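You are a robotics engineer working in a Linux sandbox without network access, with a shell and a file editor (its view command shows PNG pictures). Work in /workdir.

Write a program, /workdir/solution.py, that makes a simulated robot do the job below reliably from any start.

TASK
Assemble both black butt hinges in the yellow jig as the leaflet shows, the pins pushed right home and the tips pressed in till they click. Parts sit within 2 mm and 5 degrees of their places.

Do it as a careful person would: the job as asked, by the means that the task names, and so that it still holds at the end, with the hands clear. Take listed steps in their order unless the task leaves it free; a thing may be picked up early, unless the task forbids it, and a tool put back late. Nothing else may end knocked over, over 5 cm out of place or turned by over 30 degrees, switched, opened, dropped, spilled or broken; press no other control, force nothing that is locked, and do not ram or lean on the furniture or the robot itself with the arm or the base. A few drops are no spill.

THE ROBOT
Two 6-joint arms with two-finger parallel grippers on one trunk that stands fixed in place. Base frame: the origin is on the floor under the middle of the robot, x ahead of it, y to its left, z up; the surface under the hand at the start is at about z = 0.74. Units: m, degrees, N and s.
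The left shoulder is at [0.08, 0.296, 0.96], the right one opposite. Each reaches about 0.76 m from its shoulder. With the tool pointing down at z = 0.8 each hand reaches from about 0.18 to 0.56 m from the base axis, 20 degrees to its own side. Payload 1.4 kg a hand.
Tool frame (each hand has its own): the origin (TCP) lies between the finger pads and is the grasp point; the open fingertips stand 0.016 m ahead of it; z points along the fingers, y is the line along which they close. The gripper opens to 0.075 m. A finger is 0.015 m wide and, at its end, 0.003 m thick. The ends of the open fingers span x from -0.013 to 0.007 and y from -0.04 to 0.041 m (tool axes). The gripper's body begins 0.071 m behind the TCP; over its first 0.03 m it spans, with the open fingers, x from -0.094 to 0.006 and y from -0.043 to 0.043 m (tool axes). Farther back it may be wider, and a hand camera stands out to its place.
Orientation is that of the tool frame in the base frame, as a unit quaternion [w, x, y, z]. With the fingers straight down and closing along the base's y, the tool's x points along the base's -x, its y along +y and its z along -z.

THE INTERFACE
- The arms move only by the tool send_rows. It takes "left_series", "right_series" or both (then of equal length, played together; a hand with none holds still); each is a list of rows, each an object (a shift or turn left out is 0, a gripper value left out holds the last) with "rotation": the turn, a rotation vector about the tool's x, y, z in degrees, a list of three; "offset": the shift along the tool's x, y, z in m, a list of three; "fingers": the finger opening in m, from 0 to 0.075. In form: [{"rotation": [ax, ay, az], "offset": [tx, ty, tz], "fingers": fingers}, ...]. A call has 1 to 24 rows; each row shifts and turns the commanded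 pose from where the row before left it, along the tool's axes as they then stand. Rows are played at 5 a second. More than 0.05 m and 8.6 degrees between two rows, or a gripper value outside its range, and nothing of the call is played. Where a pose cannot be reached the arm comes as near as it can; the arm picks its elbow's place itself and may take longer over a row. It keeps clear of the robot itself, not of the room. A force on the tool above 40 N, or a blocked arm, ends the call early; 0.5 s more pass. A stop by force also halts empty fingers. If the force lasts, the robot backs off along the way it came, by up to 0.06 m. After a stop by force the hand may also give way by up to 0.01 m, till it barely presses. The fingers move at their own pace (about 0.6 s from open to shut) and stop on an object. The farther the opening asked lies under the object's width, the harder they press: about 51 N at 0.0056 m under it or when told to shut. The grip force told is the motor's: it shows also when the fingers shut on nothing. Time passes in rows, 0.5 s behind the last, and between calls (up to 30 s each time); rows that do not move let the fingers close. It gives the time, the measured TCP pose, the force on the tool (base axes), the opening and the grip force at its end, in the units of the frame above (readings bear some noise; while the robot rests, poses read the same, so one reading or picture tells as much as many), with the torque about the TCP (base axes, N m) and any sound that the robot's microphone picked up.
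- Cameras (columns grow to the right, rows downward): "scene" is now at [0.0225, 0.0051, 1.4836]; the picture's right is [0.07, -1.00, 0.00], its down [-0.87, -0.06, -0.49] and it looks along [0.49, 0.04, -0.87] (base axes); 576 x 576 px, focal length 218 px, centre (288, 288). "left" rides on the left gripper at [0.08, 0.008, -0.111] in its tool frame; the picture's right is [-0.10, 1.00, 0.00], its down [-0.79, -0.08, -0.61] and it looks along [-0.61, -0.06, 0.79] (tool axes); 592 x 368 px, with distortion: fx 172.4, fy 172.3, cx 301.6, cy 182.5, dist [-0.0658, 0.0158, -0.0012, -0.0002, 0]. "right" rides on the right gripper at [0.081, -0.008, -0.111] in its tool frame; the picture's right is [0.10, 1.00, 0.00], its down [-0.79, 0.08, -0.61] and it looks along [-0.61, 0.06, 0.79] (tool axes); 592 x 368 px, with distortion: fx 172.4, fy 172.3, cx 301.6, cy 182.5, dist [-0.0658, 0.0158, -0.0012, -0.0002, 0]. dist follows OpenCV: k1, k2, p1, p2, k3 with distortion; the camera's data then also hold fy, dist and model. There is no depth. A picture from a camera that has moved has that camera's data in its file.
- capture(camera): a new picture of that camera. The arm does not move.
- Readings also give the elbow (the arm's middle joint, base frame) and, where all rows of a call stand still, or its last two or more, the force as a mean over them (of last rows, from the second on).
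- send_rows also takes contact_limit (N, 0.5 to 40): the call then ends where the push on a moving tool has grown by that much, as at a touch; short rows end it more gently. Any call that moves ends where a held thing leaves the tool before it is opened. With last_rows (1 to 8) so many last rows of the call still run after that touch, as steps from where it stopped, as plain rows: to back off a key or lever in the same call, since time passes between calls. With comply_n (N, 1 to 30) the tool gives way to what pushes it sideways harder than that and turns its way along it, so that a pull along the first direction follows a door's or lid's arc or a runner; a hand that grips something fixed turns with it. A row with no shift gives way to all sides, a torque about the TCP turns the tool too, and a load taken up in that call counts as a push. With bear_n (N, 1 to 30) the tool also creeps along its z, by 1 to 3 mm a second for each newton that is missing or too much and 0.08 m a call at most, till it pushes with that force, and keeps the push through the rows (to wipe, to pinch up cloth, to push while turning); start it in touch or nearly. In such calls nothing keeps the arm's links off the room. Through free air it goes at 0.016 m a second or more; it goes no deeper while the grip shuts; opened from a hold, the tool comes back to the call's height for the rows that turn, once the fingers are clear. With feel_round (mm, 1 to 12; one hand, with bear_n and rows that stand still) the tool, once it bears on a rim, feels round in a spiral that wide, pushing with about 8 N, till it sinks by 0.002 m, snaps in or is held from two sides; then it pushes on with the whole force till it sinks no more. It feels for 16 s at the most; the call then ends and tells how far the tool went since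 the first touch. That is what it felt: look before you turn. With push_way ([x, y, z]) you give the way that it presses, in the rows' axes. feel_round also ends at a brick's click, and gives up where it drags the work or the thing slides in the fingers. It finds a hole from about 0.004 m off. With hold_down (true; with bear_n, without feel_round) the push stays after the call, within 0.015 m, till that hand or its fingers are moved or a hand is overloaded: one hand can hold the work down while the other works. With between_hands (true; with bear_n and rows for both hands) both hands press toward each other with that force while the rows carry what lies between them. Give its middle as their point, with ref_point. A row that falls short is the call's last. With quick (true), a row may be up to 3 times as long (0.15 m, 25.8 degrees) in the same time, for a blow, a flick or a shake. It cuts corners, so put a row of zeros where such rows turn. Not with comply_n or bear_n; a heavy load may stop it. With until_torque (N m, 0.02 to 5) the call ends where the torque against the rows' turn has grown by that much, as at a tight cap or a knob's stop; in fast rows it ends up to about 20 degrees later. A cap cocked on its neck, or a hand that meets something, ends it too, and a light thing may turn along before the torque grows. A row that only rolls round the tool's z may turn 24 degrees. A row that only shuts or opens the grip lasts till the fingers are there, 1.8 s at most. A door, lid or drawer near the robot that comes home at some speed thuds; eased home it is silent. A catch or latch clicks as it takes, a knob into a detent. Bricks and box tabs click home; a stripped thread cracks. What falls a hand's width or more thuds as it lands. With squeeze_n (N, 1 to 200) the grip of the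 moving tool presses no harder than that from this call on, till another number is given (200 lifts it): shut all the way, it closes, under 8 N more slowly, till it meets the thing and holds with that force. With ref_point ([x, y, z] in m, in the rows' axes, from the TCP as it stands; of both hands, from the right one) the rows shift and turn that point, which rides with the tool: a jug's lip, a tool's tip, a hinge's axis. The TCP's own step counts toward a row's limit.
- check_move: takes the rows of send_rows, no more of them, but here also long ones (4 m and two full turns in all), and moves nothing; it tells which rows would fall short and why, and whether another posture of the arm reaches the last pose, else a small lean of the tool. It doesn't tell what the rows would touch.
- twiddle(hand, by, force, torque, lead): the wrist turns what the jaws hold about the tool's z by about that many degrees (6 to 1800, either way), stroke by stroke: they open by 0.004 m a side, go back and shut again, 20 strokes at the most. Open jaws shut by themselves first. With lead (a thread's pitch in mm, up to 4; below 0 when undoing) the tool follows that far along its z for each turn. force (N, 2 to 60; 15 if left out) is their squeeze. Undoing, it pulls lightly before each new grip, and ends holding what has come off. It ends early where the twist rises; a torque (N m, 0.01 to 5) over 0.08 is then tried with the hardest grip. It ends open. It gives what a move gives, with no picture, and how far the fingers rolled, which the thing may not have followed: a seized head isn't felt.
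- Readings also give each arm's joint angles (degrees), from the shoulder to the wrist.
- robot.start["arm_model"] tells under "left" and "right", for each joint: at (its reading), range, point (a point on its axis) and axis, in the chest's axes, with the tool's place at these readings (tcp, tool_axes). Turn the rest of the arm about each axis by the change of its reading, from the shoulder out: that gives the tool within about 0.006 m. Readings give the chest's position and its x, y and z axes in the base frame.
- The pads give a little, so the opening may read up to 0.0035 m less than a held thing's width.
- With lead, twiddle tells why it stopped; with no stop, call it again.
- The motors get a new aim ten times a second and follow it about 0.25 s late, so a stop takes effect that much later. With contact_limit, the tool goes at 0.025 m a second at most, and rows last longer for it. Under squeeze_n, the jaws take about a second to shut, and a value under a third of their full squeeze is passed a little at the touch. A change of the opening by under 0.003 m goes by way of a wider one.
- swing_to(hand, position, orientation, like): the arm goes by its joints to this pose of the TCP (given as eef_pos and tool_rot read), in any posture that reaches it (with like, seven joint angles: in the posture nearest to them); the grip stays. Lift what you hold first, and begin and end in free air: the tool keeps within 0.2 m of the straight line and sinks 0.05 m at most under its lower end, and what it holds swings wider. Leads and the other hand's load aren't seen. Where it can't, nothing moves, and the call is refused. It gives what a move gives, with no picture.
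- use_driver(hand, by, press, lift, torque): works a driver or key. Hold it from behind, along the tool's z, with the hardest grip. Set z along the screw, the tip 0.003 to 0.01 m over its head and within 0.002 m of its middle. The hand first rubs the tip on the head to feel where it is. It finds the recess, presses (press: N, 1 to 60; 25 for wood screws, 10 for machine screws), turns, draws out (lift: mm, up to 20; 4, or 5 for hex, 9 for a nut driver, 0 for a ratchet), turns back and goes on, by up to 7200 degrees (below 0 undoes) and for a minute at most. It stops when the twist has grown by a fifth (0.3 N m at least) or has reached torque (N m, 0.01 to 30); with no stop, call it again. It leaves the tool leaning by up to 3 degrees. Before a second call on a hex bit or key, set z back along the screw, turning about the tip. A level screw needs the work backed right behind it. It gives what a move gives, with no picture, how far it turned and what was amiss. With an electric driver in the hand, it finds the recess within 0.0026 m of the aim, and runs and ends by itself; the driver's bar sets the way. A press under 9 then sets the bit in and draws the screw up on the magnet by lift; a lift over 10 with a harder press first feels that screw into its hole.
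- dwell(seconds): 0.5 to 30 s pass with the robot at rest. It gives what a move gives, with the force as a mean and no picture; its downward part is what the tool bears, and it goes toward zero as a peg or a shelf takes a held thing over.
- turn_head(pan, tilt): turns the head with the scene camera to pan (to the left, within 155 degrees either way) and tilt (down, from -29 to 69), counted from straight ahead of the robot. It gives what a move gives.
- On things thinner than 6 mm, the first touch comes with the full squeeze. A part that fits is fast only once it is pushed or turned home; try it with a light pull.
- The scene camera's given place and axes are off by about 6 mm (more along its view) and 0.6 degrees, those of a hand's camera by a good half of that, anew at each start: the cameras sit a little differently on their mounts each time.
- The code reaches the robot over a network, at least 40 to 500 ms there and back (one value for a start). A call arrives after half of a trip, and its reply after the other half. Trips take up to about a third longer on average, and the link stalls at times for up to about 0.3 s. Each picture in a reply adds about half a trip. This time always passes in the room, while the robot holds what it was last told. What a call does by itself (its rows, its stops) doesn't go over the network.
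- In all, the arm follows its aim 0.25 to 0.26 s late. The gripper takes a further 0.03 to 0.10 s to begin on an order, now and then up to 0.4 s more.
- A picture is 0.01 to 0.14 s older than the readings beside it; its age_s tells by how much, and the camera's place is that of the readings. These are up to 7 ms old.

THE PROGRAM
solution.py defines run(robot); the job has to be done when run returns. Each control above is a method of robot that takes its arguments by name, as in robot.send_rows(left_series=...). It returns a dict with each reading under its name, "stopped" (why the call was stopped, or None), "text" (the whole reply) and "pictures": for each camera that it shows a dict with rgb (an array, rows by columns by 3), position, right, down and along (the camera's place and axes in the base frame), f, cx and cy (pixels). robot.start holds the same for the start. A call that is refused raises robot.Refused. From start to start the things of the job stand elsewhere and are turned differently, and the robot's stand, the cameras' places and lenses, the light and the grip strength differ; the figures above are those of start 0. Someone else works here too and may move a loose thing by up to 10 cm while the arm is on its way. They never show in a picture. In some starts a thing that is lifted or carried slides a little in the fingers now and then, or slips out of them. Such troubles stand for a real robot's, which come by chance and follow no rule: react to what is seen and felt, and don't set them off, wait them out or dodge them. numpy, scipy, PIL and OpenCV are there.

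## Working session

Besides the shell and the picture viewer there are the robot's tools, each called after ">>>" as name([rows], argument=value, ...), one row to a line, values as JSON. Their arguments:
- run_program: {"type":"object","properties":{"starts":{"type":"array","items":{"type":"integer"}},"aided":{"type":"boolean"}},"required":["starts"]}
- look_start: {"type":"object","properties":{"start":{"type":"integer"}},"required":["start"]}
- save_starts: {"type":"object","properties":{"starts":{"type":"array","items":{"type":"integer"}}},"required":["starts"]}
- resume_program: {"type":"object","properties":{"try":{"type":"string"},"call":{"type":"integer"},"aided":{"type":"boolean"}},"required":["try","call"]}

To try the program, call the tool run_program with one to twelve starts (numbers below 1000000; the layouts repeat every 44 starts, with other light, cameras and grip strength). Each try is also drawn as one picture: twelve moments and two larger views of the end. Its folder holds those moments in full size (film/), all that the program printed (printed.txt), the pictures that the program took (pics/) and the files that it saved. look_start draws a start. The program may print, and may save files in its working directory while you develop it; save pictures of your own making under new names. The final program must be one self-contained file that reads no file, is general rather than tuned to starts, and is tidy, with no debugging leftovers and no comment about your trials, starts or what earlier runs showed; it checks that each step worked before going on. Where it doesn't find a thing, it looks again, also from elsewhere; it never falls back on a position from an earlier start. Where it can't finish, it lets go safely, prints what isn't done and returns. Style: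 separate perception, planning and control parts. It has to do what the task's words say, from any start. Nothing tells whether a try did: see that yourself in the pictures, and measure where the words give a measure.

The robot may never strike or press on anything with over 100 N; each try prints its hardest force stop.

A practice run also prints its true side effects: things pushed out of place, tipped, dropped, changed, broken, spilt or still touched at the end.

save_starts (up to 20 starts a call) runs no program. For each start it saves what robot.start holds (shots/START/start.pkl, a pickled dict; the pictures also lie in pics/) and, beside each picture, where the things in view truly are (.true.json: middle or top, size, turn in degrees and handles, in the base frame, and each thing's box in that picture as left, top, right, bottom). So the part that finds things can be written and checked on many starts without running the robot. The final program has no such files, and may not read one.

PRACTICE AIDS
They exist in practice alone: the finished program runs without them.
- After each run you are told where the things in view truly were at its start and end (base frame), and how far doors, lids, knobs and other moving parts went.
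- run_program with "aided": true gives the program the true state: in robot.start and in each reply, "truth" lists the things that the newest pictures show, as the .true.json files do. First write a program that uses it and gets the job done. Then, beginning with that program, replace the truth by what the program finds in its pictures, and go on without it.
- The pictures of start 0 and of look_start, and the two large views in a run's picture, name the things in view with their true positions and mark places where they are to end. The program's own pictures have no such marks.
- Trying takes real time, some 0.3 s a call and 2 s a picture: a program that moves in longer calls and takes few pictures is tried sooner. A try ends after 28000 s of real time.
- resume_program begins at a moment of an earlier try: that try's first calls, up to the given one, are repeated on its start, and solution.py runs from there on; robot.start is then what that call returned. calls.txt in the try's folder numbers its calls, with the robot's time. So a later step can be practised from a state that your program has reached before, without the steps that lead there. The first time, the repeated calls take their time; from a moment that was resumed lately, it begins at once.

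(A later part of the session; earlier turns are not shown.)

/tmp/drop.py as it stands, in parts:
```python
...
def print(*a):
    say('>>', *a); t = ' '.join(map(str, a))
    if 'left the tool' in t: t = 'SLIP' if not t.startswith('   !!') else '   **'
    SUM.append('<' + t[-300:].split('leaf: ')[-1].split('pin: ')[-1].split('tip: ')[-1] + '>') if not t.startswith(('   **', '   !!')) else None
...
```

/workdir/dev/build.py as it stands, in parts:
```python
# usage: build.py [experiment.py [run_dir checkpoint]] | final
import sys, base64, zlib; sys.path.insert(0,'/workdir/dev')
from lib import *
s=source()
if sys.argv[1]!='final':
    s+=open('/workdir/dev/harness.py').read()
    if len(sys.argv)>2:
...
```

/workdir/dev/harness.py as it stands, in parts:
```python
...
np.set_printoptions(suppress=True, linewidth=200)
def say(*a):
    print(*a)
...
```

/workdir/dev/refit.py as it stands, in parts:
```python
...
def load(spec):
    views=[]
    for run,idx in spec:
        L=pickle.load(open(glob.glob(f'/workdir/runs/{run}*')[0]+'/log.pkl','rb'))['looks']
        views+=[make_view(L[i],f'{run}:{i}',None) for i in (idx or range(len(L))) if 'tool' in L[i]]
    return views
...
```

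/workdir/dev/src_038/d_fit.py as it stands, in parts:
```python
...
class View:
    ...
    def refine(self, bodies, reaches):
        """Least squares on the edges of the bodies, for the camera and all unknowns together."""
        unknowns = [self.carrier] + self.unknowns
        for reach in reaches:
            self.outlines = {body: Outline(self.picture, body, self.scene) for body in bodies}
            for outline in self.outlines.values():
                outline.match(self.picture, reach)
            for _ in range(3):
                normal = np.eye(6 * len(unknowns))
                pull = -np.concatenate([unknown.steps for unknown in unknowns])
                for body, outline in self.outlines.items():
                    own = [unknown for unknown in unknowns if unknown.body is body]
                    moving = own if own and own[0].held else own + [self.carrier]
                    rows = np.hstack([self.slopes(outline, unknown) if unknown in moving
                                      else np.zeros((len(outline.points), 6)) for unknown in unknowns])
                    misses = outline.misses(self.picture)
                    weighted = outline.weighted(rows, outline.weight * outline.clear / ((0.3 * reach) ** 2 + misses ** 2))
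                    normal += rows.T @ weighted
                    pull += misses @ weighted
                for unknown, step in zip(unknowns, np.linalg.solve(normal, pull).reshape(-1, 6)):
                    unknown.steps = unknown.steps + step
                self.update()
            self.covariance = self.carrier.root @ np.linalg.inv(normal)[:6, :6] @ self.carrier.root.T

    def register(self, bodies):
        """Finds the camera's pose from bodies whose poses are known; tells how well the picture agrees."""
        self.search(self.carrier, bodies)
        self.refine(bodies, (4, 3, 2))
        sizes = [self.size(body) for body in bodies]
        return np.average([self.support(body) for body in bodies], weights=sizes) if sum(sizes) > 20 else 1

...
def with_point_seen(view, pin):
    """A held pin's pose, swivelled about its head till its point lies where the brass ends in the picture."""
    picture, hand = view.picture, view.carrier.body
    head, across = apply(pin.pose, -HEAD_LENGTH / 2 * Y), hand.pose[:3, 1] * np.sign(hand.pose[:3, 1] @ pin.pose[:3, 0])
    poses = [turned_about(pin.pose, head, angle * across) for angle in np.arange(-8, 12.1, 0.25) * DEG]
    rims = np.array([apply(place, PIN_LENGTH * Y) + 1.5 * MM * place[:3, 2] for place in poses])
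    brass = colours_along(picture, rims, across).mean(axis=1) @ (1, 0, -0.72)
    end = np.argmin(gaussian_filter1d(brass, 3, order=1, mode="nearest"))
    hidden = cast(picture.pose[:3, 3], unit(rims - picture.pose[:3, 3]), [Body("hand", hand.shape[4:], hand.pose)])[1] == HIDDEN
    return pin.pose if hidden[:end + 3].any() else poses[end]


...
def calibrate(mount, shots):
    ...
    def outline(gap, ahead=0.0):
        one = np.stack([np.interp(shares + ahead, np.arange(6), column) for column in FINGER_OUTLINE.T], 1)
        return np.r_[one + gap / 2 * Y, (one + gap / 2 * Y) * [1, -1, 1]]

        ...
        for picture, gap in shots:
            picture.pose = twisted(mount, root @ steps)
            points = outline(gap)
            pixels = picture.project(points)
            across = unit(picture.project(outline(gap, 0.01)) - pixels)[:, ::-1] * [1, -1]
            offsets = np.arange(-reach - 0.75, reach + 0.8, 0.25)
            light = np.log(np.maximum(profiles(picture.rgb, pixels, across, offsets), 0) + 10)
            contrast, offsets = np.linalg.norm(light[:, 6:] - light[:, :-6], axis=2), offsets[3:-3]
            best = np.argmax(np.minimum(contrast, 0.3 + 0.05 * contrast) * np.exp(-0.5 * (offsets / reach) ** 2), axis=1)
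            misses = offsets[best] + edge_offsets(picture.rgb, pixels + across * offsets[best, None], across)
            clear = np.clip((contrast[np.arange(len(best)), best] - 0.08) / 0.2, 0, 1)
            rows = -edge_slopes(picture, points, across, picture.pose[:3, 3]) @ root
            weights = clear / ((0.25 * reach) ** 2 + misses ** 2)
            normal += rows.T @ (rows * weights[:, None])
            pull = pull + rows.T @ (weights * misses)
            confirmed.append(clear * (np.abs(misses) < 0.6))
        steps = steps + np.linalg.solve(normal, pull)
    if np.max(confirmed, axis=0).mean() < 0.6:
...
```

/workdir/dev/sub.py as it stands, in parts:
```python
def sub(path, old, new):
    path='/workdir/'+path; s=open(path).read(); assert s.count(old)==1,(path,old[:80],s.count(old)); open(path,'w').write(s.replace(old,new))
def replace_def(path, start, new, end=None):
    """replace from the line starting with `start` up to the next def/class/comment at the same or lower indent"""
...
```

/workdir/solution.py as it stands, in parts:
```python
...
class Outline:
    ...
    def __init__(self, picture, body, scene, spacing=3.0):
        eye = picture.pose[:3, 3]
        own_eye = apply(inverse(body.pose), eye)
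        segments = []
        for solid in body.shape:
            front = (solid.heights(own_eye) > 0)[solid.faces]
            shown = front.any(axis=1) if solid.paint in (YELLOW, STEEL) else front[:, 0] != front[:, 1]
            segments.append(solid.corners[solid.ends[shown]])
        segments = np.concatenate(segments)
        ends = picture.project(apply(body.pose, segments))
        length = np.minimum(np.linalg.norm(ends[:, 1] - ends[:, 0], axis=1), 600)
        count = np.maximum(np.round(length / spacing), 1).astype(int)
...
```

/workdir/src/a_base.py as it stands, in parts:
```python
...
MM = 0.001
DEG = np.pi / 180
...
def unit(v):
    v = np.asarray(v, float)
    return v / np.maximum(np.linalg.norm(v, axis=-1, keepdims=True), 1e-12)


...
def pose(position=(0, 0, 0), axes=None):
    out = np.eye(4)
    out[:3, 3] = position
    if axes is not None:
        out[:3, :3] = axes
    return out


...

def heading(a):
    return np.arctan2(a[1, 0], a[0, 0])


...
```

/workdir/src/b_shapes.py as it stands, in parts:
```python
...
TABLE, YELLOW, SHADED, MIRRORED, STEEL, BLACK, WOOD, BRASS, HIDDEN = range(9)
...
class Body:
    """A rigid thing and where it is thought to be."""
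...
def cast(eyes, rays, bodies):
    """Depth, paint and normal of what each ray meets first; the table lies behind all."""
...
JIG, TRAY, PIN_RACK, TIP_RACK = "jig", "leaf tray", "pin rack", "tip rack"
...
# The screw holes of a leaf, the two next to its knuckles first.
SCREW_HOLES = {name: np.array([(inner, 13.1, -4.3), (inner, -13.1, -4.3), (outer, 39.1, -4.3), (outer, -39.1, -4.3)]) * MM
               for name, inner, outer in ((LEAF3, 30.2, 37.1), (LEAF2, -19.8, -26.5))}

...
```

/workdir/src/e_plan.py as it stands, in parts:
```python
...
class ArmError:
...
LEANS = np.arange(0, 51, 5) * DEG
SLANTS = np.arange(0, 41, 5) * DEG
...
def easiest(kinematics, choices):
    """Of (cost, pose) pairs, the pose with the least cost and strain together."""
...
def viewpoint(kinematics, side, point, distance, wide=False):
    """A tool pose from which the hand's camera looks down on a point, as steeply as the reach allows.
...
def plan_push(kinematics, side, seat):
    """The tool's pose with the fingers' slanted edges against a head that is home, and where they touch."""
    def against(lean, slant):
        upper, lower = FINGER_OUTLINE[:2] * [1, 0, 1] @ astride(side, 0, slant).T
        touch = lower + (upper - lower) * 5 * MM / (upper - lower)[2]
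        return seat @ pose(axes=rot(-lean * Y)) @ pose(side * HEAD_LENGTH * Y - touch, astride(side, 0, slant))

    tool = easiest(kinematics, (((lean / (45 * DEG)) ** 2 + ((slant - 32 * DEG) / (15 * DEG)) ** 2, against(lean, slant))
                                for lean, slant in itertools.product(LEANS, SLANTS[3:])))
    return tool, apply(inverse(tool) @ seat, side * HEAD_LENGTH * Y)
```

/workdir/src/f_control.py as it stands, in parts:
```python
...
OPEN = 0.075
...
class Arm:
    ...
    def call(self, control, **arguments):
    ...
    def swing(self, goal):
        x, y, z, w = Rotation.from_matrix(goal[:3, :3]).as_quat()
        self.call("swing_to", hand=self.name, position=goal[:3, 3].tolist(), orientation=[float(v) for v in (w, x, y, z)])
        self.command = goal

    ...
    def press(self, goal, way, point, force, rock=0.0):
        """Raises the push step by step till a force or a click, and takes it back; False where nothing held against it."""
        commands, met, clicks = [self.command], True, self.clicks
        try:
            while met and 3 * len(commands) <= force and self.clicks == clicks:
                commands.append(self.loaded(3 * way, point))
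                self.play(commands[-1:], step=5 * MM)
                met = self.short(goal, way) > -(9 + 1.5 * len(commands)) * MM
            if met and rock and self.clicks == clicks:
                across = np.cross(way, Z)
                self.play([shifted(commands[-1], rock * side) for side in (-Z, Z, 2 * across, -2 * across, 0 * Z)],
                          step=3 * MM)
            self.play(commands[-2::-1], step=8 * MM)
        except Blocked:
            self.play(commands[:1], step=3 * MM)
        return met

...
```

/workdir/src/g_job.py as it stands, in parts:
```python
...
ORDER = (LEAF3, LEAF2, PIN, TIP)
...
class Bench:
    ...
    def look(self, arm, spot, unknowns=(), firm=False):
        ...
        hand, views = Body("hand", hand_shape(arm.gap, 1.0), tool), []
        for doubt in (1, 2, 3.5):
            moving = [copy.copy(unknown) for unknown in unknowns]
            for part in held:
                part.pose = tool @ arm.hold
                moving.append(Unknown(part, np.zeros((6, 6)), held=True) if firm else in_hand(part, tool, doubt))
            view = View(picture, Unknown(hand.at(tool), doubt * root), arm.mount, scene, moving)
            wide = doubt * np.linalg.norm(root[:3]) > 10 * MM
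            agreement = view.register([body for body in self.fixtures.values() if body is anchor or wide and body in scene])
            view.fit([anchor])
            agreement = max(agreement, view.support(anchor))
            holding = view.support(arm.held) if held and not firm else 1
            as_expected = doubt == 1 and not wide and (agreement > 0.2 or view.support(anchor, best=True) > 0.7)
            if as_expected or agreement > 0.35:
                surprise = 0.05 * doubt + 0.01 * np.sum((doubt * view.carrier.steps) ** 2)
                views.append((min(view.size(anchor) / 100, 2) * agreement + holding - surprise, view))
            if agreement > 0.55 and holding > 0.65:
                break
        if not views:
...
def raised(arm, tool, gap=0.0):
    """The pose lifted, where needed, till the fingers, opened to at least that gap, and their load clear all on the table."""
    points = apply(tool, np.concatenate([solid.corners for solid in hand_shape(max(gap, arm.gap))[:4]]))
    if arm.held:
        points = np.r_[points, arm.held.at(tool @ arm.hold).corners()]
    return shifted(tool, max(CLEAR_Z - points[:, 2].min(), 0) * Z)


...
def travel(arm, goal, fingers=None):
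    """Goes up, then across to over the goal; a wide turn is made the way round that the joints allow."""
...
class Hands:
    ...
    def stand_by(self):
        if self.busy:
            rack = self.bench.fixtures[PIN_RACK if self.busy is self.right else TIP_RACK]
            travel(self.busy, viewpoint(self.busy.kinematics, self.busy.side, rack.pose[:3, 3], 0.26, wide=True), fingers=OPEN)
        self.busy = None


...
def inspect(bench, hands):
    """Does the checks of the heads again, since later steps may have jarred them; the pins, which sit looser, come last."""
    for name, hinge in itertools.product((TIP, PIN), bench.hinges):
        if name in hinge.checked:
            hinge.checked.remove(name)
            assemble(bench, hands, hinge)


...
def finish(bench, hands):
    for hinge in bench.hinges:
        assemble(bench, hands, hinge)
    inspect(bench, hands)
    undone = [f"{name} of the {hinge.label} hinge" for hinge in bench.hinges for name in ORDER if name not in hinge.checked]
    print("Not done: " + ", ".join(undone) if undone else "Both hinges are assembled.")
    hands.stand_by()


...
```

```bash
cd /workdir && cat > /tmp/e5.py <<'E'
import sys; sys.path.insert(0,'/workdir/dev')
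from sub import *
replace_def('src/a_base.py','def heading(','')
sub('dev/harness.py','def say(*a):','def heading(a):\n    return np.arctan2(a[1, 0], a[0, 0])\ndef say(*a):')
sub('src/b_shapes.py','''np.array([(inner, 13.1, -4.3), (inner, -13.1, -4.3), (outer, 39.1, -4.3), (outer, -39.1, -4.3)]) * MM
''','''np.array([(x, side * y, -4.3) for x, y in ((inner, 13.1), (outer, 39.1)) for side in (1, -1)]) * MM
''')
sub('src/d_fit.py','''                    weighted = outline.weighted(rows, outline.weight * outline.clear / ((0.3 * reach) ** 2 + misses ** 2))
''','''                    weights = outline.weight * outline.clear / ((0.3 * reach) ** 2 + misses ** 2)
                    weighted = outline.weighted(rows, weights)
''')
sub('src/d_fit.py','''    hidden = cast(picture.pose[:3, 3], unit(rims - picture.pose[:3, 3]), [Body("hand", hand.shape[4:], hand.pose)])[1] == HIDDEN
''','''    eye = picture.pose[:3, 3]
    hidden = cast(eye, unit(rims - eye), [Body("hand", hand.shape[4:], hand.pose)])[1] == HIDDEN
''')
sub('src/d_fit.py','''            best = np.argmax(np.minimum(contrast, 0.3 + 0.05 * contrast) * np.exp(-0.5 * (offsets / reach) ** 2), axis=1)
''','''            nearness = np.exp(-0.5 * (offsets / reach) ** 2)
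            best = np.argmax(np.minimum(contrast, 0.3 + 0.05 * contrast) * nearness, axis=1)
''')
sub('src/e_plan.py','''    tool = easiest(kinematics, (((lean / (45 * DEG)) ** 2 + ((slant - 32 * DEG) / (15 * DEG)) ** 2, against(lean, slant))
                                for lean, slant in itertools.product(LEANS, SLANTS[3:])))
''','''    choices = [((lean / (45 * DEG)) ** 2 + ((slant - 32 * DEG) / (15 * DEG)) ** 2, against(lean, slant))
               for lean, slant in itertools.product(LEANS, SLANTS[3:])]
    tool = easiest(kinematics, choices)
''')
sub('src/f_control.py','''        x, y, z, w = Rotation.from_matrix(goal[:3, :3]).as_quat()
        self.call("swing_to", hand=self.name, position=goal[:3, 3].tolist(), orientation=[float(v) for v in (w, x, y, z)])
''','''        x, y, z, w = Rotation.from_matrix(goal[:3, :3]).as_quat().tolist()
        self.call("swing_to", hand=self.name, position=goal[:3, 3].tolist(), orientation=[w, x, y, z])
''')
sub('src/f_control.py','and takes it back; False where nothing held against it."""','and takes it back; False where it met nothing."""')
sub('src/g_job.py','''            agreement = view.register([body for body in self.fixtures.values() if body is anchor or wide and body in scene])
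''','''            agreement = view.register([body for body in self.fixtures.values()
                                       if body is anchor or wide and body in scene])
''')
sub('src/g_job.py','"""The pose lifted, where needed, till the fingers, opened to at least that gap, and their load clear all on the table."""','"""The pose lifted till the fingers, opened to at least that gap, and their load clear all on the table."""')
sub('src/g_job.py','''        if self.busy:
            rack = self.bench.fixtures[PIN_RACK if self.busy is self.right else TIP_RACK]
            travel(self.busy, viewpoint(self.busy.kinematics, self.busy.side, rack.pose[:3, 3], 0.26, wide=True), fingers=OPEN)
''','''        if arm := self.busy:
            rack = self.bench.fixtures[PIN_RACK if arm is self.right else TIP_RACK]
            travel(arm, viewpoint(arm.kinematics, arm.side, rack.pose[:3, 3], 0.26, wide=True), fingers=OPEN)
''')
sub('src/g_job.py','"""Does the checks of the heads again, since later steps may have jarred them; the pins, which sit looser, come last."""','"""Checks the heads again, since later steps may have jarred them; the pins, which sit looser, come last."""')
sub('src/g_job.py','''    undone = [f"{name} of the {hinge.label} hinge" for hinge in bench.hinges for name in ORDER if name not in hinge.checked]
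''','''    undone = [f"{name} of the {hinge.label} hinge" for hinge in bench.hinges for name in ORDER
              if name not in hinge.checked]
''')
E
python3 /tmp/e5.py && awk 'length>120{print FILENAME":"FNR}' src/*.py; grep -n "def heading" dev/*.py | head -3; python3 dev/build.py final && python3 -c "
import solution as s; print(s.SCREW_HOLES[s.LEAF2]*1000)" && rm -rf __pycache__ && cp solution.py dev/final_a.py && rm -rf dev/src_a && cp -r src dev/src_a
```

```text
dev/harness.py:8:def heading(a):
97493
[[-19.8  13.1  -4.3]
 [-19.8 -13.1  -4.3]
 [-26.5  39.1  -4.3]
 [-26.5 -39.1  -4.3]]
```

>>> run_program(starts=[1000,1001,1002,1003,1004,1005,1006,1007,1008,1009,1010,1011])

```text
start 1000: the program ran to its end; ended at 668 s after 424 calls; force stops 0; side effects: none; picture: runs/043_start1000/film.png
truly, at the start (base frame, m): three-knuckle leaf middle [0.497, 0.347, 0.764], turned 8.0 degrees; two-knuckle leaf middle [0.414, 0.347, 0.764], turned 179.0 degrees; button-head pin middle [0.431, -0.352, 0.764], turned 10.0 degrees; three-knuckle leaf middle [0.497, 0.213, 0.764], turned 8.0 degrees; two-knuckle leaf middle [0.414, 0.213, 0.764], turned 179.0 degrees; button-head pin middle [0.479, -0.352, 0.764], turned 10.0 degrees; button tip middle [0.315, 0.246, 0.763], turned 90.0 degrees; button tip middle [0.315, 0.19, 0.763], turned 90.0 degrees; leaflet middle [0.698, -0.049, 0.873], turned -96.0 degrees
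truly, at the end (base frame, m): three-knuckle leaf middle [0.404, -0.02, 0.77], turned -8.0 degrees; two-knuckle leaf middle [0.37, -0.02, 0.77], turned -180.0 degrees; button-head pin middle [0.505, -0.034, 0.77], turned 1.0 degrees; three-knuckle leaf middle [0.524, -0.02, 0.77], turned -11.0 degrees; two-knuckle leaf middle [0.49, -0.02, 0.77], turned 180.0 degrees; button-head pin middle [0.385, -0.034, 0.77], turned 1.0 degrees; button tip middle [0.384, 0.035, 0.77], turned 17.0 degrees; button tip middle [0.504, 0.035, 0.77], turned 40.0 degrees; leaflet middle [0.698, -0.049, 0.873], turned -96.0 degrees
Both hinges are assembled.

start 1001: the program ran to its end; ended at 570 s after 454 calls; force stops 0; side effects: none; picture: runs/043_start1001/film.png
truly, at the start (base frame, m): three-knuckle leaf middle [0.597, 0.397, 0.764], turned 8.0 degrees; two-knuckle leaf middle [0.514, 0.397, 0.764], turned 179.0 degrees; button-head pin middle [0.531, -0.302, 0.764], turned 10.0 degrees; three-knuckle leaf middle [0.597, 0.263, 0.764], turned 8.0 degrees; two-knuckle leaf middle [0.514, 0.263, 0.764], turned 179.0 degrees; button-head pin middle [0.579, -0.302, 0.764], turned 10.0 degrees; button tip middle [0.415, 0.296, 0.763], turned 90.0 degrees; button tip middle [0.415, 0.24, 0.763], turned 90.0 degrees
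truly, at the end (base frame, m): three-knuckle leaf middle [0.504, 0.03, 0.77], turned -9.0 degrees; two-knuckle leaf middle [0.47, 0.03, 0.77], turned -180.0 degrees; button-head pin middle [0.605, 0.017, 0.77], turned 1.0 degrees; three-knuckle leaf middle [0.625, 0.03, 0.77], turned -8.0 degrees; two-knuckle leaf middle [0.59, 0.03, 0.77], turned -178.0 degrees; button-head pin middle [0.485, 0.017, 0.77], turned 5.0 degrees; button tip middle [0.484, 0.085, 0.77], turned 3.0 degrees; button tip middle [0.604, 0.085, 0.77], turned 180.0 degrees; leaflet middle [0.795, 0.077, 0.873], turned -94.0 degrees
Both hinges are assembled.

start 1002: the program ran to its end; ended at 602 s after 423 calls; force stops 0; side effects: none; picture: runs/043_start1002/film.png
truly, at the start (base frame, m): three-knuckle leaf middle [0.447, 0.397, 0.764], turned 8.0 degrees; two-knuckle leaf middle [0.364, 0.397, 0.764], turned 179.0 degrees; button-head pin middle [0.381, -0.302, 0.764], turned 10.0 degrees; three-knuckle leaf middle [0.447, 0.263, 0.764], turned 8.0 degrees; two-knuckle leaf middle [0.364, 0.263, 0.764], turned 179.0 degrees; button-head pin middle [0.429, -0.302, 0.764], turned 10.0 degrees; button tip middle [0.265, 0.296, 0.763], turned 90.0 degrees; button tip middle [0.265, 0.24, 0.763], turned 90.0 degrees; leaflet middle [0.635, 0.031, 0.873], turned -100.0 degrees
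truly, at the end (base frame, m): three-knuckle leaf middle [0.354, 0.03, 0.77], turned 1.0 degrees; two-knuckle leaf middle [0.32, 0.03, 0.77], turned 179.0 degrees; button-head pin middle [0.455, 0.017, 0.77], turned 1.0 degrees; three-knuckle leaf middle [0.474, 0.03, 0.77], turned -15.0 degrees; two-knuckle leaf middle [0.44, 0.03, 0.77], turned 179.0 degrees; button-head pin middle [0.335, 0.017, 0.77], turned 1.0 degrees; button tip middle [0.334, 0.086, 0.77], turned 144.0 degrees; button tip middle [0.454, 0.085, 0.77], turned 173.0 degrees; leaflet middle [0.635, 0.031, 0.873], turned -100.0 degrees
Both hinges are assembled.

start 1003: the program ran to its end; ended at 648 s after 487 calls; force stops 0; side effects: none; picture: runs/043_start1003/film.png
truly, at the start (base frame, m): three-knuckle leaf middle [0.447, 0.297, 0.764], turned 8.0 degrees; two-knuckle leaf middle [0.364, 0.297, 0.764], turned 179.0 degrees; button-head pin middle [0.381, -0.402, 0.764], turned 10.0 degrees; three-knuckle leaf middle [0.447, 0.163, 0.764], turned 8.0 degrees; two-knuckle leaf middle [0.364, 0.163, 0.764], turned 179.0 degrees; button-head pin middle [0.429, -0.402, 0.764], turned 10.0 degrees; button tip middle [0.265, 0.196, 0.763], turned 90.0 degrees; button tip middle [0.265, 0.14, 0.763], turned 90.0 degrees; leaflet middle [0.663, 0.023, 0.873], turned -91.0 degrees
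truly, at the end (base frame, m): three-knuckle leaf middle [0.354, -0.07, 0.77], turned -2.0 degrees; two-knuckle leaf middle [0.32, -0.07, 0.77], turned -179.0 degrees; button-head pin middle [0.455, -0.083, 0.77], turned 0.0 degrees; three-knuckle leaf middle [0.474, -0.07, 0.77], turned -11.0 degrees; two-knuckle leaf middle [0.44, -0.07, 0.77], turned -180.0 degrees; button-head pin middle [0.335, -0.083, 0.77], turned 1.0 degrees; button tip middle [0.334, -0.015, 0.77], turned 177.0 degrees; leaflet middle [0.663, 0.023, 0.873], turned -91.0 degrees
near hinge, two-knuckle leaf: the left arm stopped in row 1 (left hand): the held thing left the tool; the commanded pose is now the measured one
Both hinges are assembled.

start 1004: the program ran to its end; ended at 578 s after 411 calls; force stops 0; side effects: none; picture: runs/043_start1004/film.png
truly, at the start (base frame, m): three-knuckle leaf middle [0.497, 0.297, 0.764], turned 8.0 degrees; two-knuckle leaf middle [0.414, 0.297, 0.764], turned 179.0 degrees; button-head pin middle [0.431, -0.402, 0.764], turned 10.0 degrees; three-knuckle leaf middle [0.497, 0.163, 0.764], turned 8.0 degrees; two-knuckle leaf middle [0.414, 0.163, 0.764], turned 179.0 degrees; button-head pin middle [0.479, -0.402, 0.764], turned 10.0 degrees; button tip middle [0.315, 0.196, 0.763], turned 90.0 degrees; button tip middle [0.315, 0.14, 0.763], turned 90.0 degrees; leaflet middle [0.68, -0.017, 0.873], turned -79.0 degrees
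truly, at the end (base frame, m): three-knuckle leaf middle [0.404, -0.07, 0.77], turned 2.0 degrees; two-knuckle leaf middle [0.37, -0.07, 0.77], turned -179.0 degrees; button-head pin middle [0.505, -0.083, 0.77], turned 1.0 degrees; three-knuckle leaf middle [0.524, -0.07, 0.77], turned -17.0 degrees; two-knuckle leaf middle [0.49, -0.07, 0.77], turned -179.0 degrees; button-head pin middle [0.385, -0.083, 0.77], turned 3.0 degrees; button tip middle [0.384, -0.015, 0.77], turned 1.0 degrees; button tip middle [0.504, -0.015, 0.77], turned 171.0 degrees; leaflet middle [0.68, -0.017, 0.873], turned -79.0 degrees
Both hinges are assembled.

start 1005: the program ran to its end; ended at 559 s after 408 calls; force stops 0; side effects: none; picture: runs/043_start1005/film.png
truly, at the start (base frame, m): three-knuckle leaf middle [0.447, 0.447, 0.764], turned 8.0 degrees; two-knuckle leaf middle [0.364, 0.447, 0.764], turned 179.0 degrees; button-head pin middle [0.381, -0.252, 0.764], turned 10.0 degrees; three-knuckle leaf middle [0.447, 0.313, 0.764], turned 8.0 degrees; two-knuckle leaf middle [0.364, 0.313, 0.764], turned 179.0 degrees; button-head pin middle [0.429, -0.252, 0.764], turned 10.0 degrees; button tip middle [0.265, 0.346, 0.763], turned 90.0 degrees; button tip middle [0.265, 0.29, 0.763], turned 90.0 degrees; leaflet middle [0.647, 0.011, 0.873], turned -86.0 degrees
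truly, at the end (base frame, m): three-knuckle leaf middle [0.354, 0.08, 0.77], turned 5.0 degrees; two-knuckle leaf middle [0.32, 0.08, 0.77], turned 180.0 degrees; button-head pin middle [0.455, 0.067, 0.77], turned 176.0 degrees; three-knuckle leaf middle [0.474, 0.08, 0.77], turned -8.0 degrees; two-knuckle leaf middle [0.44, 0.08, 0.77], turned 179.0 degrees; button-head pin middle [0.335, 0.067, 0.77], turned 5.0 degrees; button tip middle [0.334, 0.135, 0.77], turned 177.0 degrees; button tip middle [0.454, 0.135, 0.77], turned 176.0 degrees; leaflet middle [0.647, 0.011, 0.873], turned -86.0 degrees
Both hinges are assembled.

start 1006: the program ran to its end; ended at 654 s after 431 calls; force stops 0; side effects: none; picture: runs/043_start1006/film.png
truly, at the start (base frame, m): three-knuckle leaf middle [0.597, 0.297, 0.764], turned 8.0 degrees; two-knuckle leaf middle [0.514, 0.297, 0.764], turned 179.0 degrees; button-head pin middle [0.531, -0.402, 0.764], turned 10.0 degrees; three-knuckle leaf middle [0.597, 0.163, 0.764], turned 8.0 degrees; two-knuckle leaf middle [0.514, 0.163, 0.764], turned 179.0 degrees; button-head pin middle [0.579, -0.402, 0.764], turned 10.0 degrees; button tip middle [0.415, 0.196, 0.763], turned 90.0 degrees; button tip middle [0.415, 0.14, 0.763], turned 90.0 degrees
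truly, at the end (base frame, m): three-knuckle leaf middle [0.504, -0.07, 0.77], turned -6.0 degrees; two-knuckle leaf middle [0.47, -0.07, 0.77], turned 180.0 degrees; button-head pin middle [0.605, -0.083, 0.77], turned 0.0 degrees; three-knuckle leaf middle [0.625, -0.07, 0.77], turned 7.0 degrees; two-knuckle leaf middle [0.591, -0.07, 0.77], turned -180.0 degrees; button-head pin middle [0.485, -0.083, 0.77], turned 179.0 degrees; button tip middle [0.484, -0.014, 0.77], turned 175.0 degrees; button tip middle [0.605, -0.015, 0.77], turned 180.0 degrees; leaflet middle [0.777, -0.096, 0.873], turned -90.0 degrees
Both hinges are assembled.

start 1007: the program ran to its end; ended at 593 s after 429 calls; force stops 0; side effects: none; picture: runs/043_start1007/film.png
truly, at the start (base frame, m): three-knuckle leaf middle [0.447, 0.247, 0.764], turned 8.0 degrees; two-knuckle leaf middle [0.364, 0.247, 0.764], turned 179.0 degrees; button-head pin middle [0.381, -0.452, 0.764], turned 10.0 degrees; three-knuckle leaf middle [0.447, 0.113, 0.764], turned 8.0 degrees; two-knuckle leaf middle [0.364, 0.113, 0.764], turned 179.0 degrees; button-head pin middle [0.429, -0.452, 0.764], turned 10.0 degrees; button tip middle [0.265, 0.146, 0.763], turned 90.0 degrees; button tip middle [0.265, 0.09, 0.763], turned 90.0 degrees; leaflet middle [0.637, 0.01, 0.873], turned -81.0 degrees
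truly, at the end (base frame, m): three-knuckle leaf middle [0.354, -0.12, 0.77], turned 0.0 degrees; two-knuckle leaf middle [0.32, -0.12, 0.77], turned -178.0 degrees; button-head pin middle [0.455, -0.133, 0.77], turned 1.0 degrees; three-knuckle leaf middle [0.474, -0.12, 0.77], turned -15.0 degrees; two-knuckle leaf middle [0.44, -0.12, 0.77], turned 180.0 degrees; button-head pin middle [0.335, -0.133, 0.77], turned -179.0 degrees; button tip middle [0.334, -0.065, 0.77], turned 178.0 degrees; leaflet middle [0.637, 0.01, 0.873], turned -81.0 degrees
near hinge, pin: the right arm stopped in row 9 (right hand): the held thing left the tool; the commanded pose is now the measured one
Both hinges are assembled.

start 1008: the program ran to its end; ended at 649 s after 448 calls; force stops 0; side effects: none; picture: runs/043_start1008/film.png
truly, at the start (base frame, m): three-knuckle leaf middle [0.497, 0.247, 0.764], turned 8.0 degrees; two-knuckle leaf middle [0.414, 0.247, 0.764], turned 179.0 degrees; button-head pin middle [0.431, -0.452, 0.764], turned 10.0 degrees; three-knuckle leaf middle [0.497, 0.113, 0.764], turned 8.0 degrees; two-knuckle leaf middle [0.414, 0.113, 0.764], turned 179.0 degrees; button-head pin middle [0.479, -0.452, 0.764], turned 10.0 degrees; button tip middle [0.315, 0.146, 0.763], turned 90.0 degrees; button tip middle [0.315, 0.09, 0.763], turned 90.0 degrees; leaflet middle [0.679, -0.149, 0.873], turned -88.0 degrees
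truly, at the end (base frame, m): three-knuckle leaf middle [0.404, -0.12, 0.77], turned 2.0 degrees; two-knuckle leaf middle [0.37, -0.12, 0.77], turned -179.0 degrees; button-head pin middle [0.505, -0.133, 0.77], turned -180.0 degrees; three-knuckle leaf middle [0.524, -0.12, 0.77], turned 2.0 degrees; two-knuckle leaf middle [0.49, -0.12, 0.77], turned -177.0 degrees; button-head pin middle [0.385, -0.133, 0.77], turned 1.0 degrees; button tip middle [0.384, -0.065, 0.77], turned 3.0 degrees; leaflet middle [0.679, -0.149, 0.873], turned -88.0 degrees
Both hinges are assembled.

start 1009: the program ran to its end; ended at 788 s after 650 calls; force stops 0; side effects: none; picture: runs/043_start1009/film.png
truly, at the start (base frame, m): three-knuckle leaf middle [0.597, 0.297, 0.764], turned 8.0 degrees; two-knuckle leaf middle [0.516, 0.298, 0.764], turned 178.0 degrees; button-head pin middle [0.531, -0.402, 0.764], turned 10.0 degrees; three-knuckle leaf middle [0.597, 0.163, 0.764], turned 8.0 degrees; two-knuckle leaf middle [0.514, 0.163, 0.764], turned 179.0 degrees; button-head pin middle [0.579, -0.402, 0.764], turned 10.0 degrees; button tip middle [0.415, 0.196, 0.763], turned 90.0 degrees; button tip middle [0.415, 0.14, 0.763], turned 90.0 degrees
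truly, at the end (base frame, m): three-knuckle leaf middle [0.504, -0.07, 0.77], turned 13.0 degrees; two-knuckle leaf middle [0.47, -0.07, 0.77], turned 180.0 degrees; button-head pin middle [0.605, -0.083, 0.77], turned 0.0 degrees; three-knuckle leaf middle [0.625, -0.07, 0.77], turned -4.0 degrees; two-knuckle leaf middle [0.591, -0.07, 0.77], turned -179.0 degrees; button-head pin middle [0.484, -0.082, 0.77], turned 180.0 degrees; button tip middle [0.485, -0.014, 0.77], turned 2.0 degrees; button tip middle [0.605, -0.015, 0.77], turned 177.0 degrees; leaflet middle [0.795, -0.052, 0.873], turned -98.0 degrees
far hinge, two-knuckle leaf: the two-knuckle leaf does not lie flat in its nest
Both hinges are assembled.

start 1010: the program ran to its end; ended at 736 s after 511 calls; force stops 0; side effects: none; picture: runs/043_start1010/film.png
truly, at the start (base frame, m): three-knuckle leaf middle [0.597, 0.297, 0.764], turned 8.0 degrees; two-knuckle leaf middle [0.514, 0.297, 0.764], turned 179.0 degrees; button-head pin middle [0.531, -0.402, 0.764], turned 10.0 degrees; three-knuckle leaf middle [0.597, 0.163, 0.764], turned 8.0 degrees; two-knuckle leaf middle [0.514, 0.163, 0.764], turned 179.0 degrees; button-head pin middle [0.579, -0.402, 0.764], turned 10.0 degrees; button tip middle [0.415, 0.196, 0.763], turned 90.0 degrees; button tip middle [0.415, 0.14, 0.763], turned 90.0 degrees
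truly, at the end (base frame, m): three-knuckle leaf middle [0.504, -0.07, 0.77], turned -16.0 degrees; two-knuckle leaf middle [0.47, -0.07, 0.77], turned -180.0 degrees; button-head pin middle [0.605, -0.083, 0.77], turned 1.0 degrees; three-knuckle leaf middle [0.625, -0.07, 0.77], turned -8.0 degrees; two-knuckle leaf middle [0.59, -0.07, 0.77], turned -178.0 degrees; button-head pin middle [0.485, -0.084, 0.77], turned 177.0 degrees; button tip middle [0.484, -0.015, 0.77], turned 47.0 degrees; button tip middle [0.605, -0.015, 0.77], turned 179.0 degrees; leaflet middle [0.797, -0.044, 0.873], turned -85.0 degrees
far hinge, pin: the right arm stopped in row 9 (right hand): the held thing left the tool; the commanded pose is now the measured one
Both hinges are assembled.

start 1011: the program ran to its end; ended at 655 s after 462 calls; force stops 0; side effects: none; picture: runs/043_start1011/film.png
truly, at the start (base frame, m): three-knuckle leaf middle [0.497, 0.297, 0.764], turned 8.0 degrees; two-knuckle leaf middle [0.414, 0.297, 0.764], turned 179.0 degrees; button-head pin middle [0.431, -0.402, 0.764], turned 10.0 degrees; three-knuckle leaf middle [0.497, 0.163, 0.764], turned 8.0 degrees; two-knuckle leaf middle [0.414, 0.163, 0.764], turned 179.0 degrees; button-head pin middle [0.479, -0.402, 0.764], turned 10.0 degrees; button tip middle [0.315, 0.196, 0.763], turned 90.0 degrees; button tip middle [0.315, 0.14, 0.763], turned 90.0 degrees; leaflet middle [0.692, -0.048, 0.873], turned -93.0 degrees
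truly, at the end (base frame, m): three-knuckle leaf middle [0.404, -0.07, 0.77], turned 1.0 degrees; two-knuckle leaf middle [0.37, -0.07, 0.77], turned -178.0 degrees; button-head pin middle [0.505, -0.083, 0.77], turned 0.0 degrees; three-knuckle leaf middle [0.525, -0.07, 0.77], turned -8.0 degrees; two-knuckle leaf middle [0.491, -0.07, 0.77], turned -179.0 degrees; button-head pin middle [0.385, -0.083, 0.77], turned 1.0 degrees; button tip middle [0.384, -0.015, 0.771], turned -175.0 degrees; button tip middle [0.505, -0.015, 0.77], turned -180.0 degrees; leaflet middle [0.692, -0.048, 0.873], turned -93.0 degrees
near hinge, three-knuckle leaf: the left arm stopped in row 8 (left hand): the held thing left the tool; the commanded pose is now the measured one
Both hinges are assembled.
```

```bash
cd /workdir; ls runs/043_start1003 runs/043_start1003/film | head -30 | tr '\n' ' '; ls runs/043_start1003/pics | tail -12 | tr '\n' ' '; python3 -c "
from PIL import Image; print(Image.open('runs/043_start1003/film.png').size)"
```

```text
runs/043_start1003: calls.txt film film.png pics printed.txt solution.py  runs/043_start1003/film: 00_0s.png 01_30s.png 02_54s.png 03_94s.png 04_119s.png 05_156s.png 06_195s.png 07_246s.png 08_310s.png 09_428s.png 10_531s.png 11_648s.png 489_right.json 489_right.png 492_right.json 492_right.png 510_right.json 510_right.png 512_right.json 512_right.png 514_right.json 514_right.png 532_right.json 532_right.png (1280, 1000)
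```

```bash
cd /workdir && python3 - <<'E'
import sys; sys.path.insert(0,'/workdir/dev')
from lib import *
import re,collections
log=pickle.load(open('/workdir/runs/040_start534/log.pkl','rb'))
for t in log['looks'][-1]['truth']:
    if 'pin' in t['name'] or 'tip' in t['name']: print({k:v for k,v in t.items() if k!='box'})
rows=collections.defaultdict(list)
for p in sorted(glob.glob('/workdir/runs/0*/log.pkl')):
    if p.split('/')[-2][:3] not in ('025','027','028','029','035','036','040'): continue
    log=pickle.load(open(p,'rb')); N=log['notes']
    for i,l in enumerate(N):
        if l.startswith('   gap') and N[i-1].startswith('L'):
            r=log['looks'][int(N[i-1].split()[0][1:])]; g=float(l.split()[1])
            name='pin' if r['arm']=='right' else 'tip'
            jig=dict(r['scene0'])['jig']; tj=np.round((jig[:2,3]-(0.45,0.03))/0.05)*0.05+(0.45,0.03)
            ts=[t for t in r['truth'] or [] if name in t['name'] and abs(t['centre'][0]-(r['spot'][0]-jig[0,3]+tj[0]))<0.01 and t['centre'][2]>0.768]
            if ts: rows[name,round((ts[0]['centre'][1]-tj[1])*1000,1)].append(g)
for k in sorted(rows): v=np.array(rows[k]); print(k,len(v),np.percentile(v,[0,10,50,90,100]).round(2))
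E
```

```text
{'name': 'button-head pin', 'centre': [0.555, 0.017, 0.77], 'size': [0.013, 0.013, 0.109], 'yaw': 0.0, 'tilt': 90, 'foot_top_z': [0.761, 0.779]}
{'name': 'button-head pin', 'centre': [0.435, 0.017, 0.77], 'size': [0.013, 0.013, 0.109], 'yaw': 2.0, 'tilt': 90, 'foot_top_z': [0.763, 0.777]}
{'name': 'button tip', 'centre': [0.434, 0.086, 0.771], 'size': [0.013, 0.013, 0.023], 'yaw': -6.0, 'tilt': 89, 'foot_top_z': [0.763, 0.778]}
{'name': 'button tip', 'centre': [0.554, 0.085, 0.77], 'size': [0.013, 0.013, 0.023], 'yaw': 180.0, 'tilt': 90, 'foot_top_z': [0.763, 0.778]}
('pin', np.float64(-15.0)) 1 [2.02 2.02 2.02 2.02 2.02]
('pin', np.float64(-14.0)) 10 [0.63 0.79 0.99 1.18 1.2 ]
('pin', np.float64(-13.0)) 89 [-0.54 -0.24  0.1   0.66  1.09]
('pin', np.float64(-12.0)) 7 [-1.36 -0.98 -0.54 -0.23 -0.14]
('tip', np.float64(55.0)) 77 [-1.74 -1.26 -0.86 -0.49  0.47]
('tip', np.float64(56.0)) 16 [-0.45 -0.4  -0.16  0.3   0.63]
```

```bash
cd /workdir && python3 - <<'E'
from PIL import Image
import json,glob
ims=[]
for s in (1003,1007,1008,1000):
    im=Image.open(f'runs/043_start{s}/film.png').convert('RGB')
    ps=sorted(glob.glob(f'runs/043_start{s}/pics/*_right.png'),key=lambda p:int(p.split('/')[-1].split('_')[0]))
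    ls=sorted(glob.glob(f'runs/043_start{s}/pics/*_left.png'),key=lambda p:int(p.split('/')[-1].split('_')[0]))
    ims.append(Image.open(ls[-2]).crop((150,90,480,330)))
W=Image.new('RGB',(330*4,240))
for i,im in enumerate(ims): W.paste(im,(330*i,0))
W.save('/tmp/a.png')
E
```

```text
(no output)
```

View /tmp/a.png

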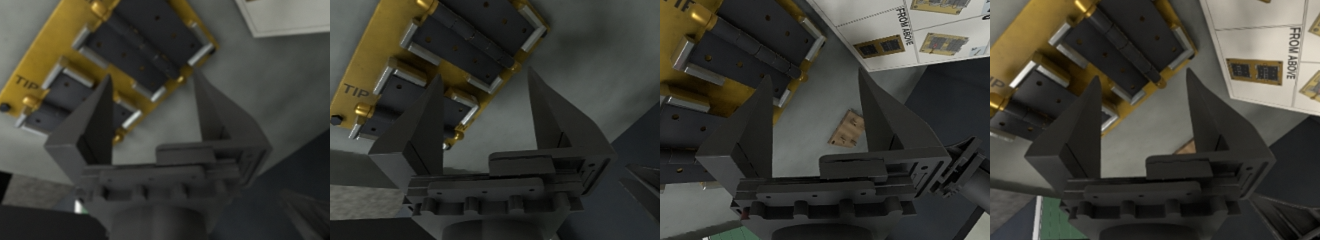

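```bash
cd /workdir && python3 - <<'E'
from PIL import Image
import json,glob
key=lambda p:int(p.split('/')[-1].split('_')[0])
W=Image.new('RGB',(1400,500))
for i,s in enumerate((1003,1007,1008,1000)):
    ls=sorted(glob.glob(f'runs/043_start{s}/pics/*_left.png'),key=key)
    W.paste(Image.open(ls[-2]).crop((200,40,375,140)).resize((350,200),Image.BICUBIC),(350*i,0))
ls=sorted(glob.glob('runs/043_start1009/pics/*_left.png'),key=key); print([key(p) for p in ls][:36])
for i,k in enumerate((18,19,20,21)):
    W.paste(Image.open(ls[k]).crop((170,20,450,260)).resize((350,300),Image.BICUBIC),(350*i,200))
W.save('/tmp/a.png')
E
```

```text
[0, 2, 8, 11, 13, 15, 25, 28, 32, 37, 53, 57, 60, 63, 69, 76, 80, 82, 86, 109, 112, 119, 122, 127, 129, 132, 144, 150, 153, 156, 172, 257, 260, 263, 266, 276]
```

View /tmp/a.png

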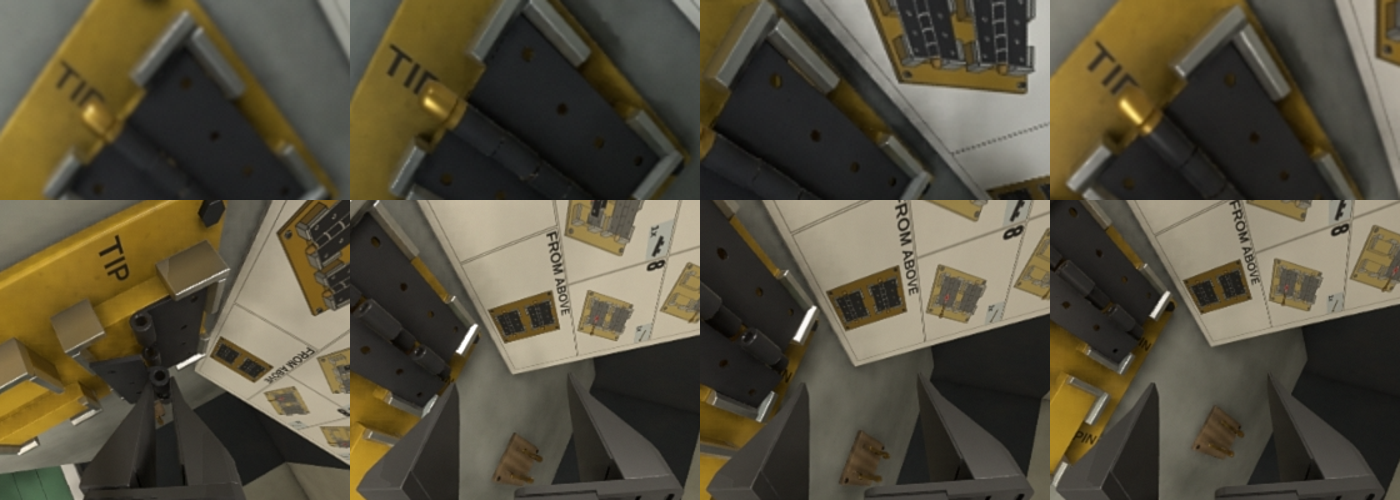

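```bash
cd /workdir; ls runs/043_start1008/ runs/043_start1008/pics | tail -30; wc -l solution.py; cmp solution.py dev/final_a.py && echo same; grep -n "0.7 \* MM" src/g_job.py
```

```text
410_left.json
410_left.png
414_left.json
414_left.png
417_left.json
417_left.png
420_left.json
420_left.png
423_left.json
423_left.png
428_left.json
428_left.png
443_left.json
443_left.png
446_left.json
446_left.png
448_left.json
448_left.png
451_right.json
451_right.png
453_right.json
453_right.png
472_right.json
472_right.png
474_right.json
474_right.png
476_right.json
476_right.png
493_right.json
493_right.png
1974 solution.py
same
437:    part, limit = hinge.parts[name], {PIN: 0.7 * MM, TIP: 0.2 * MM}[name]
```

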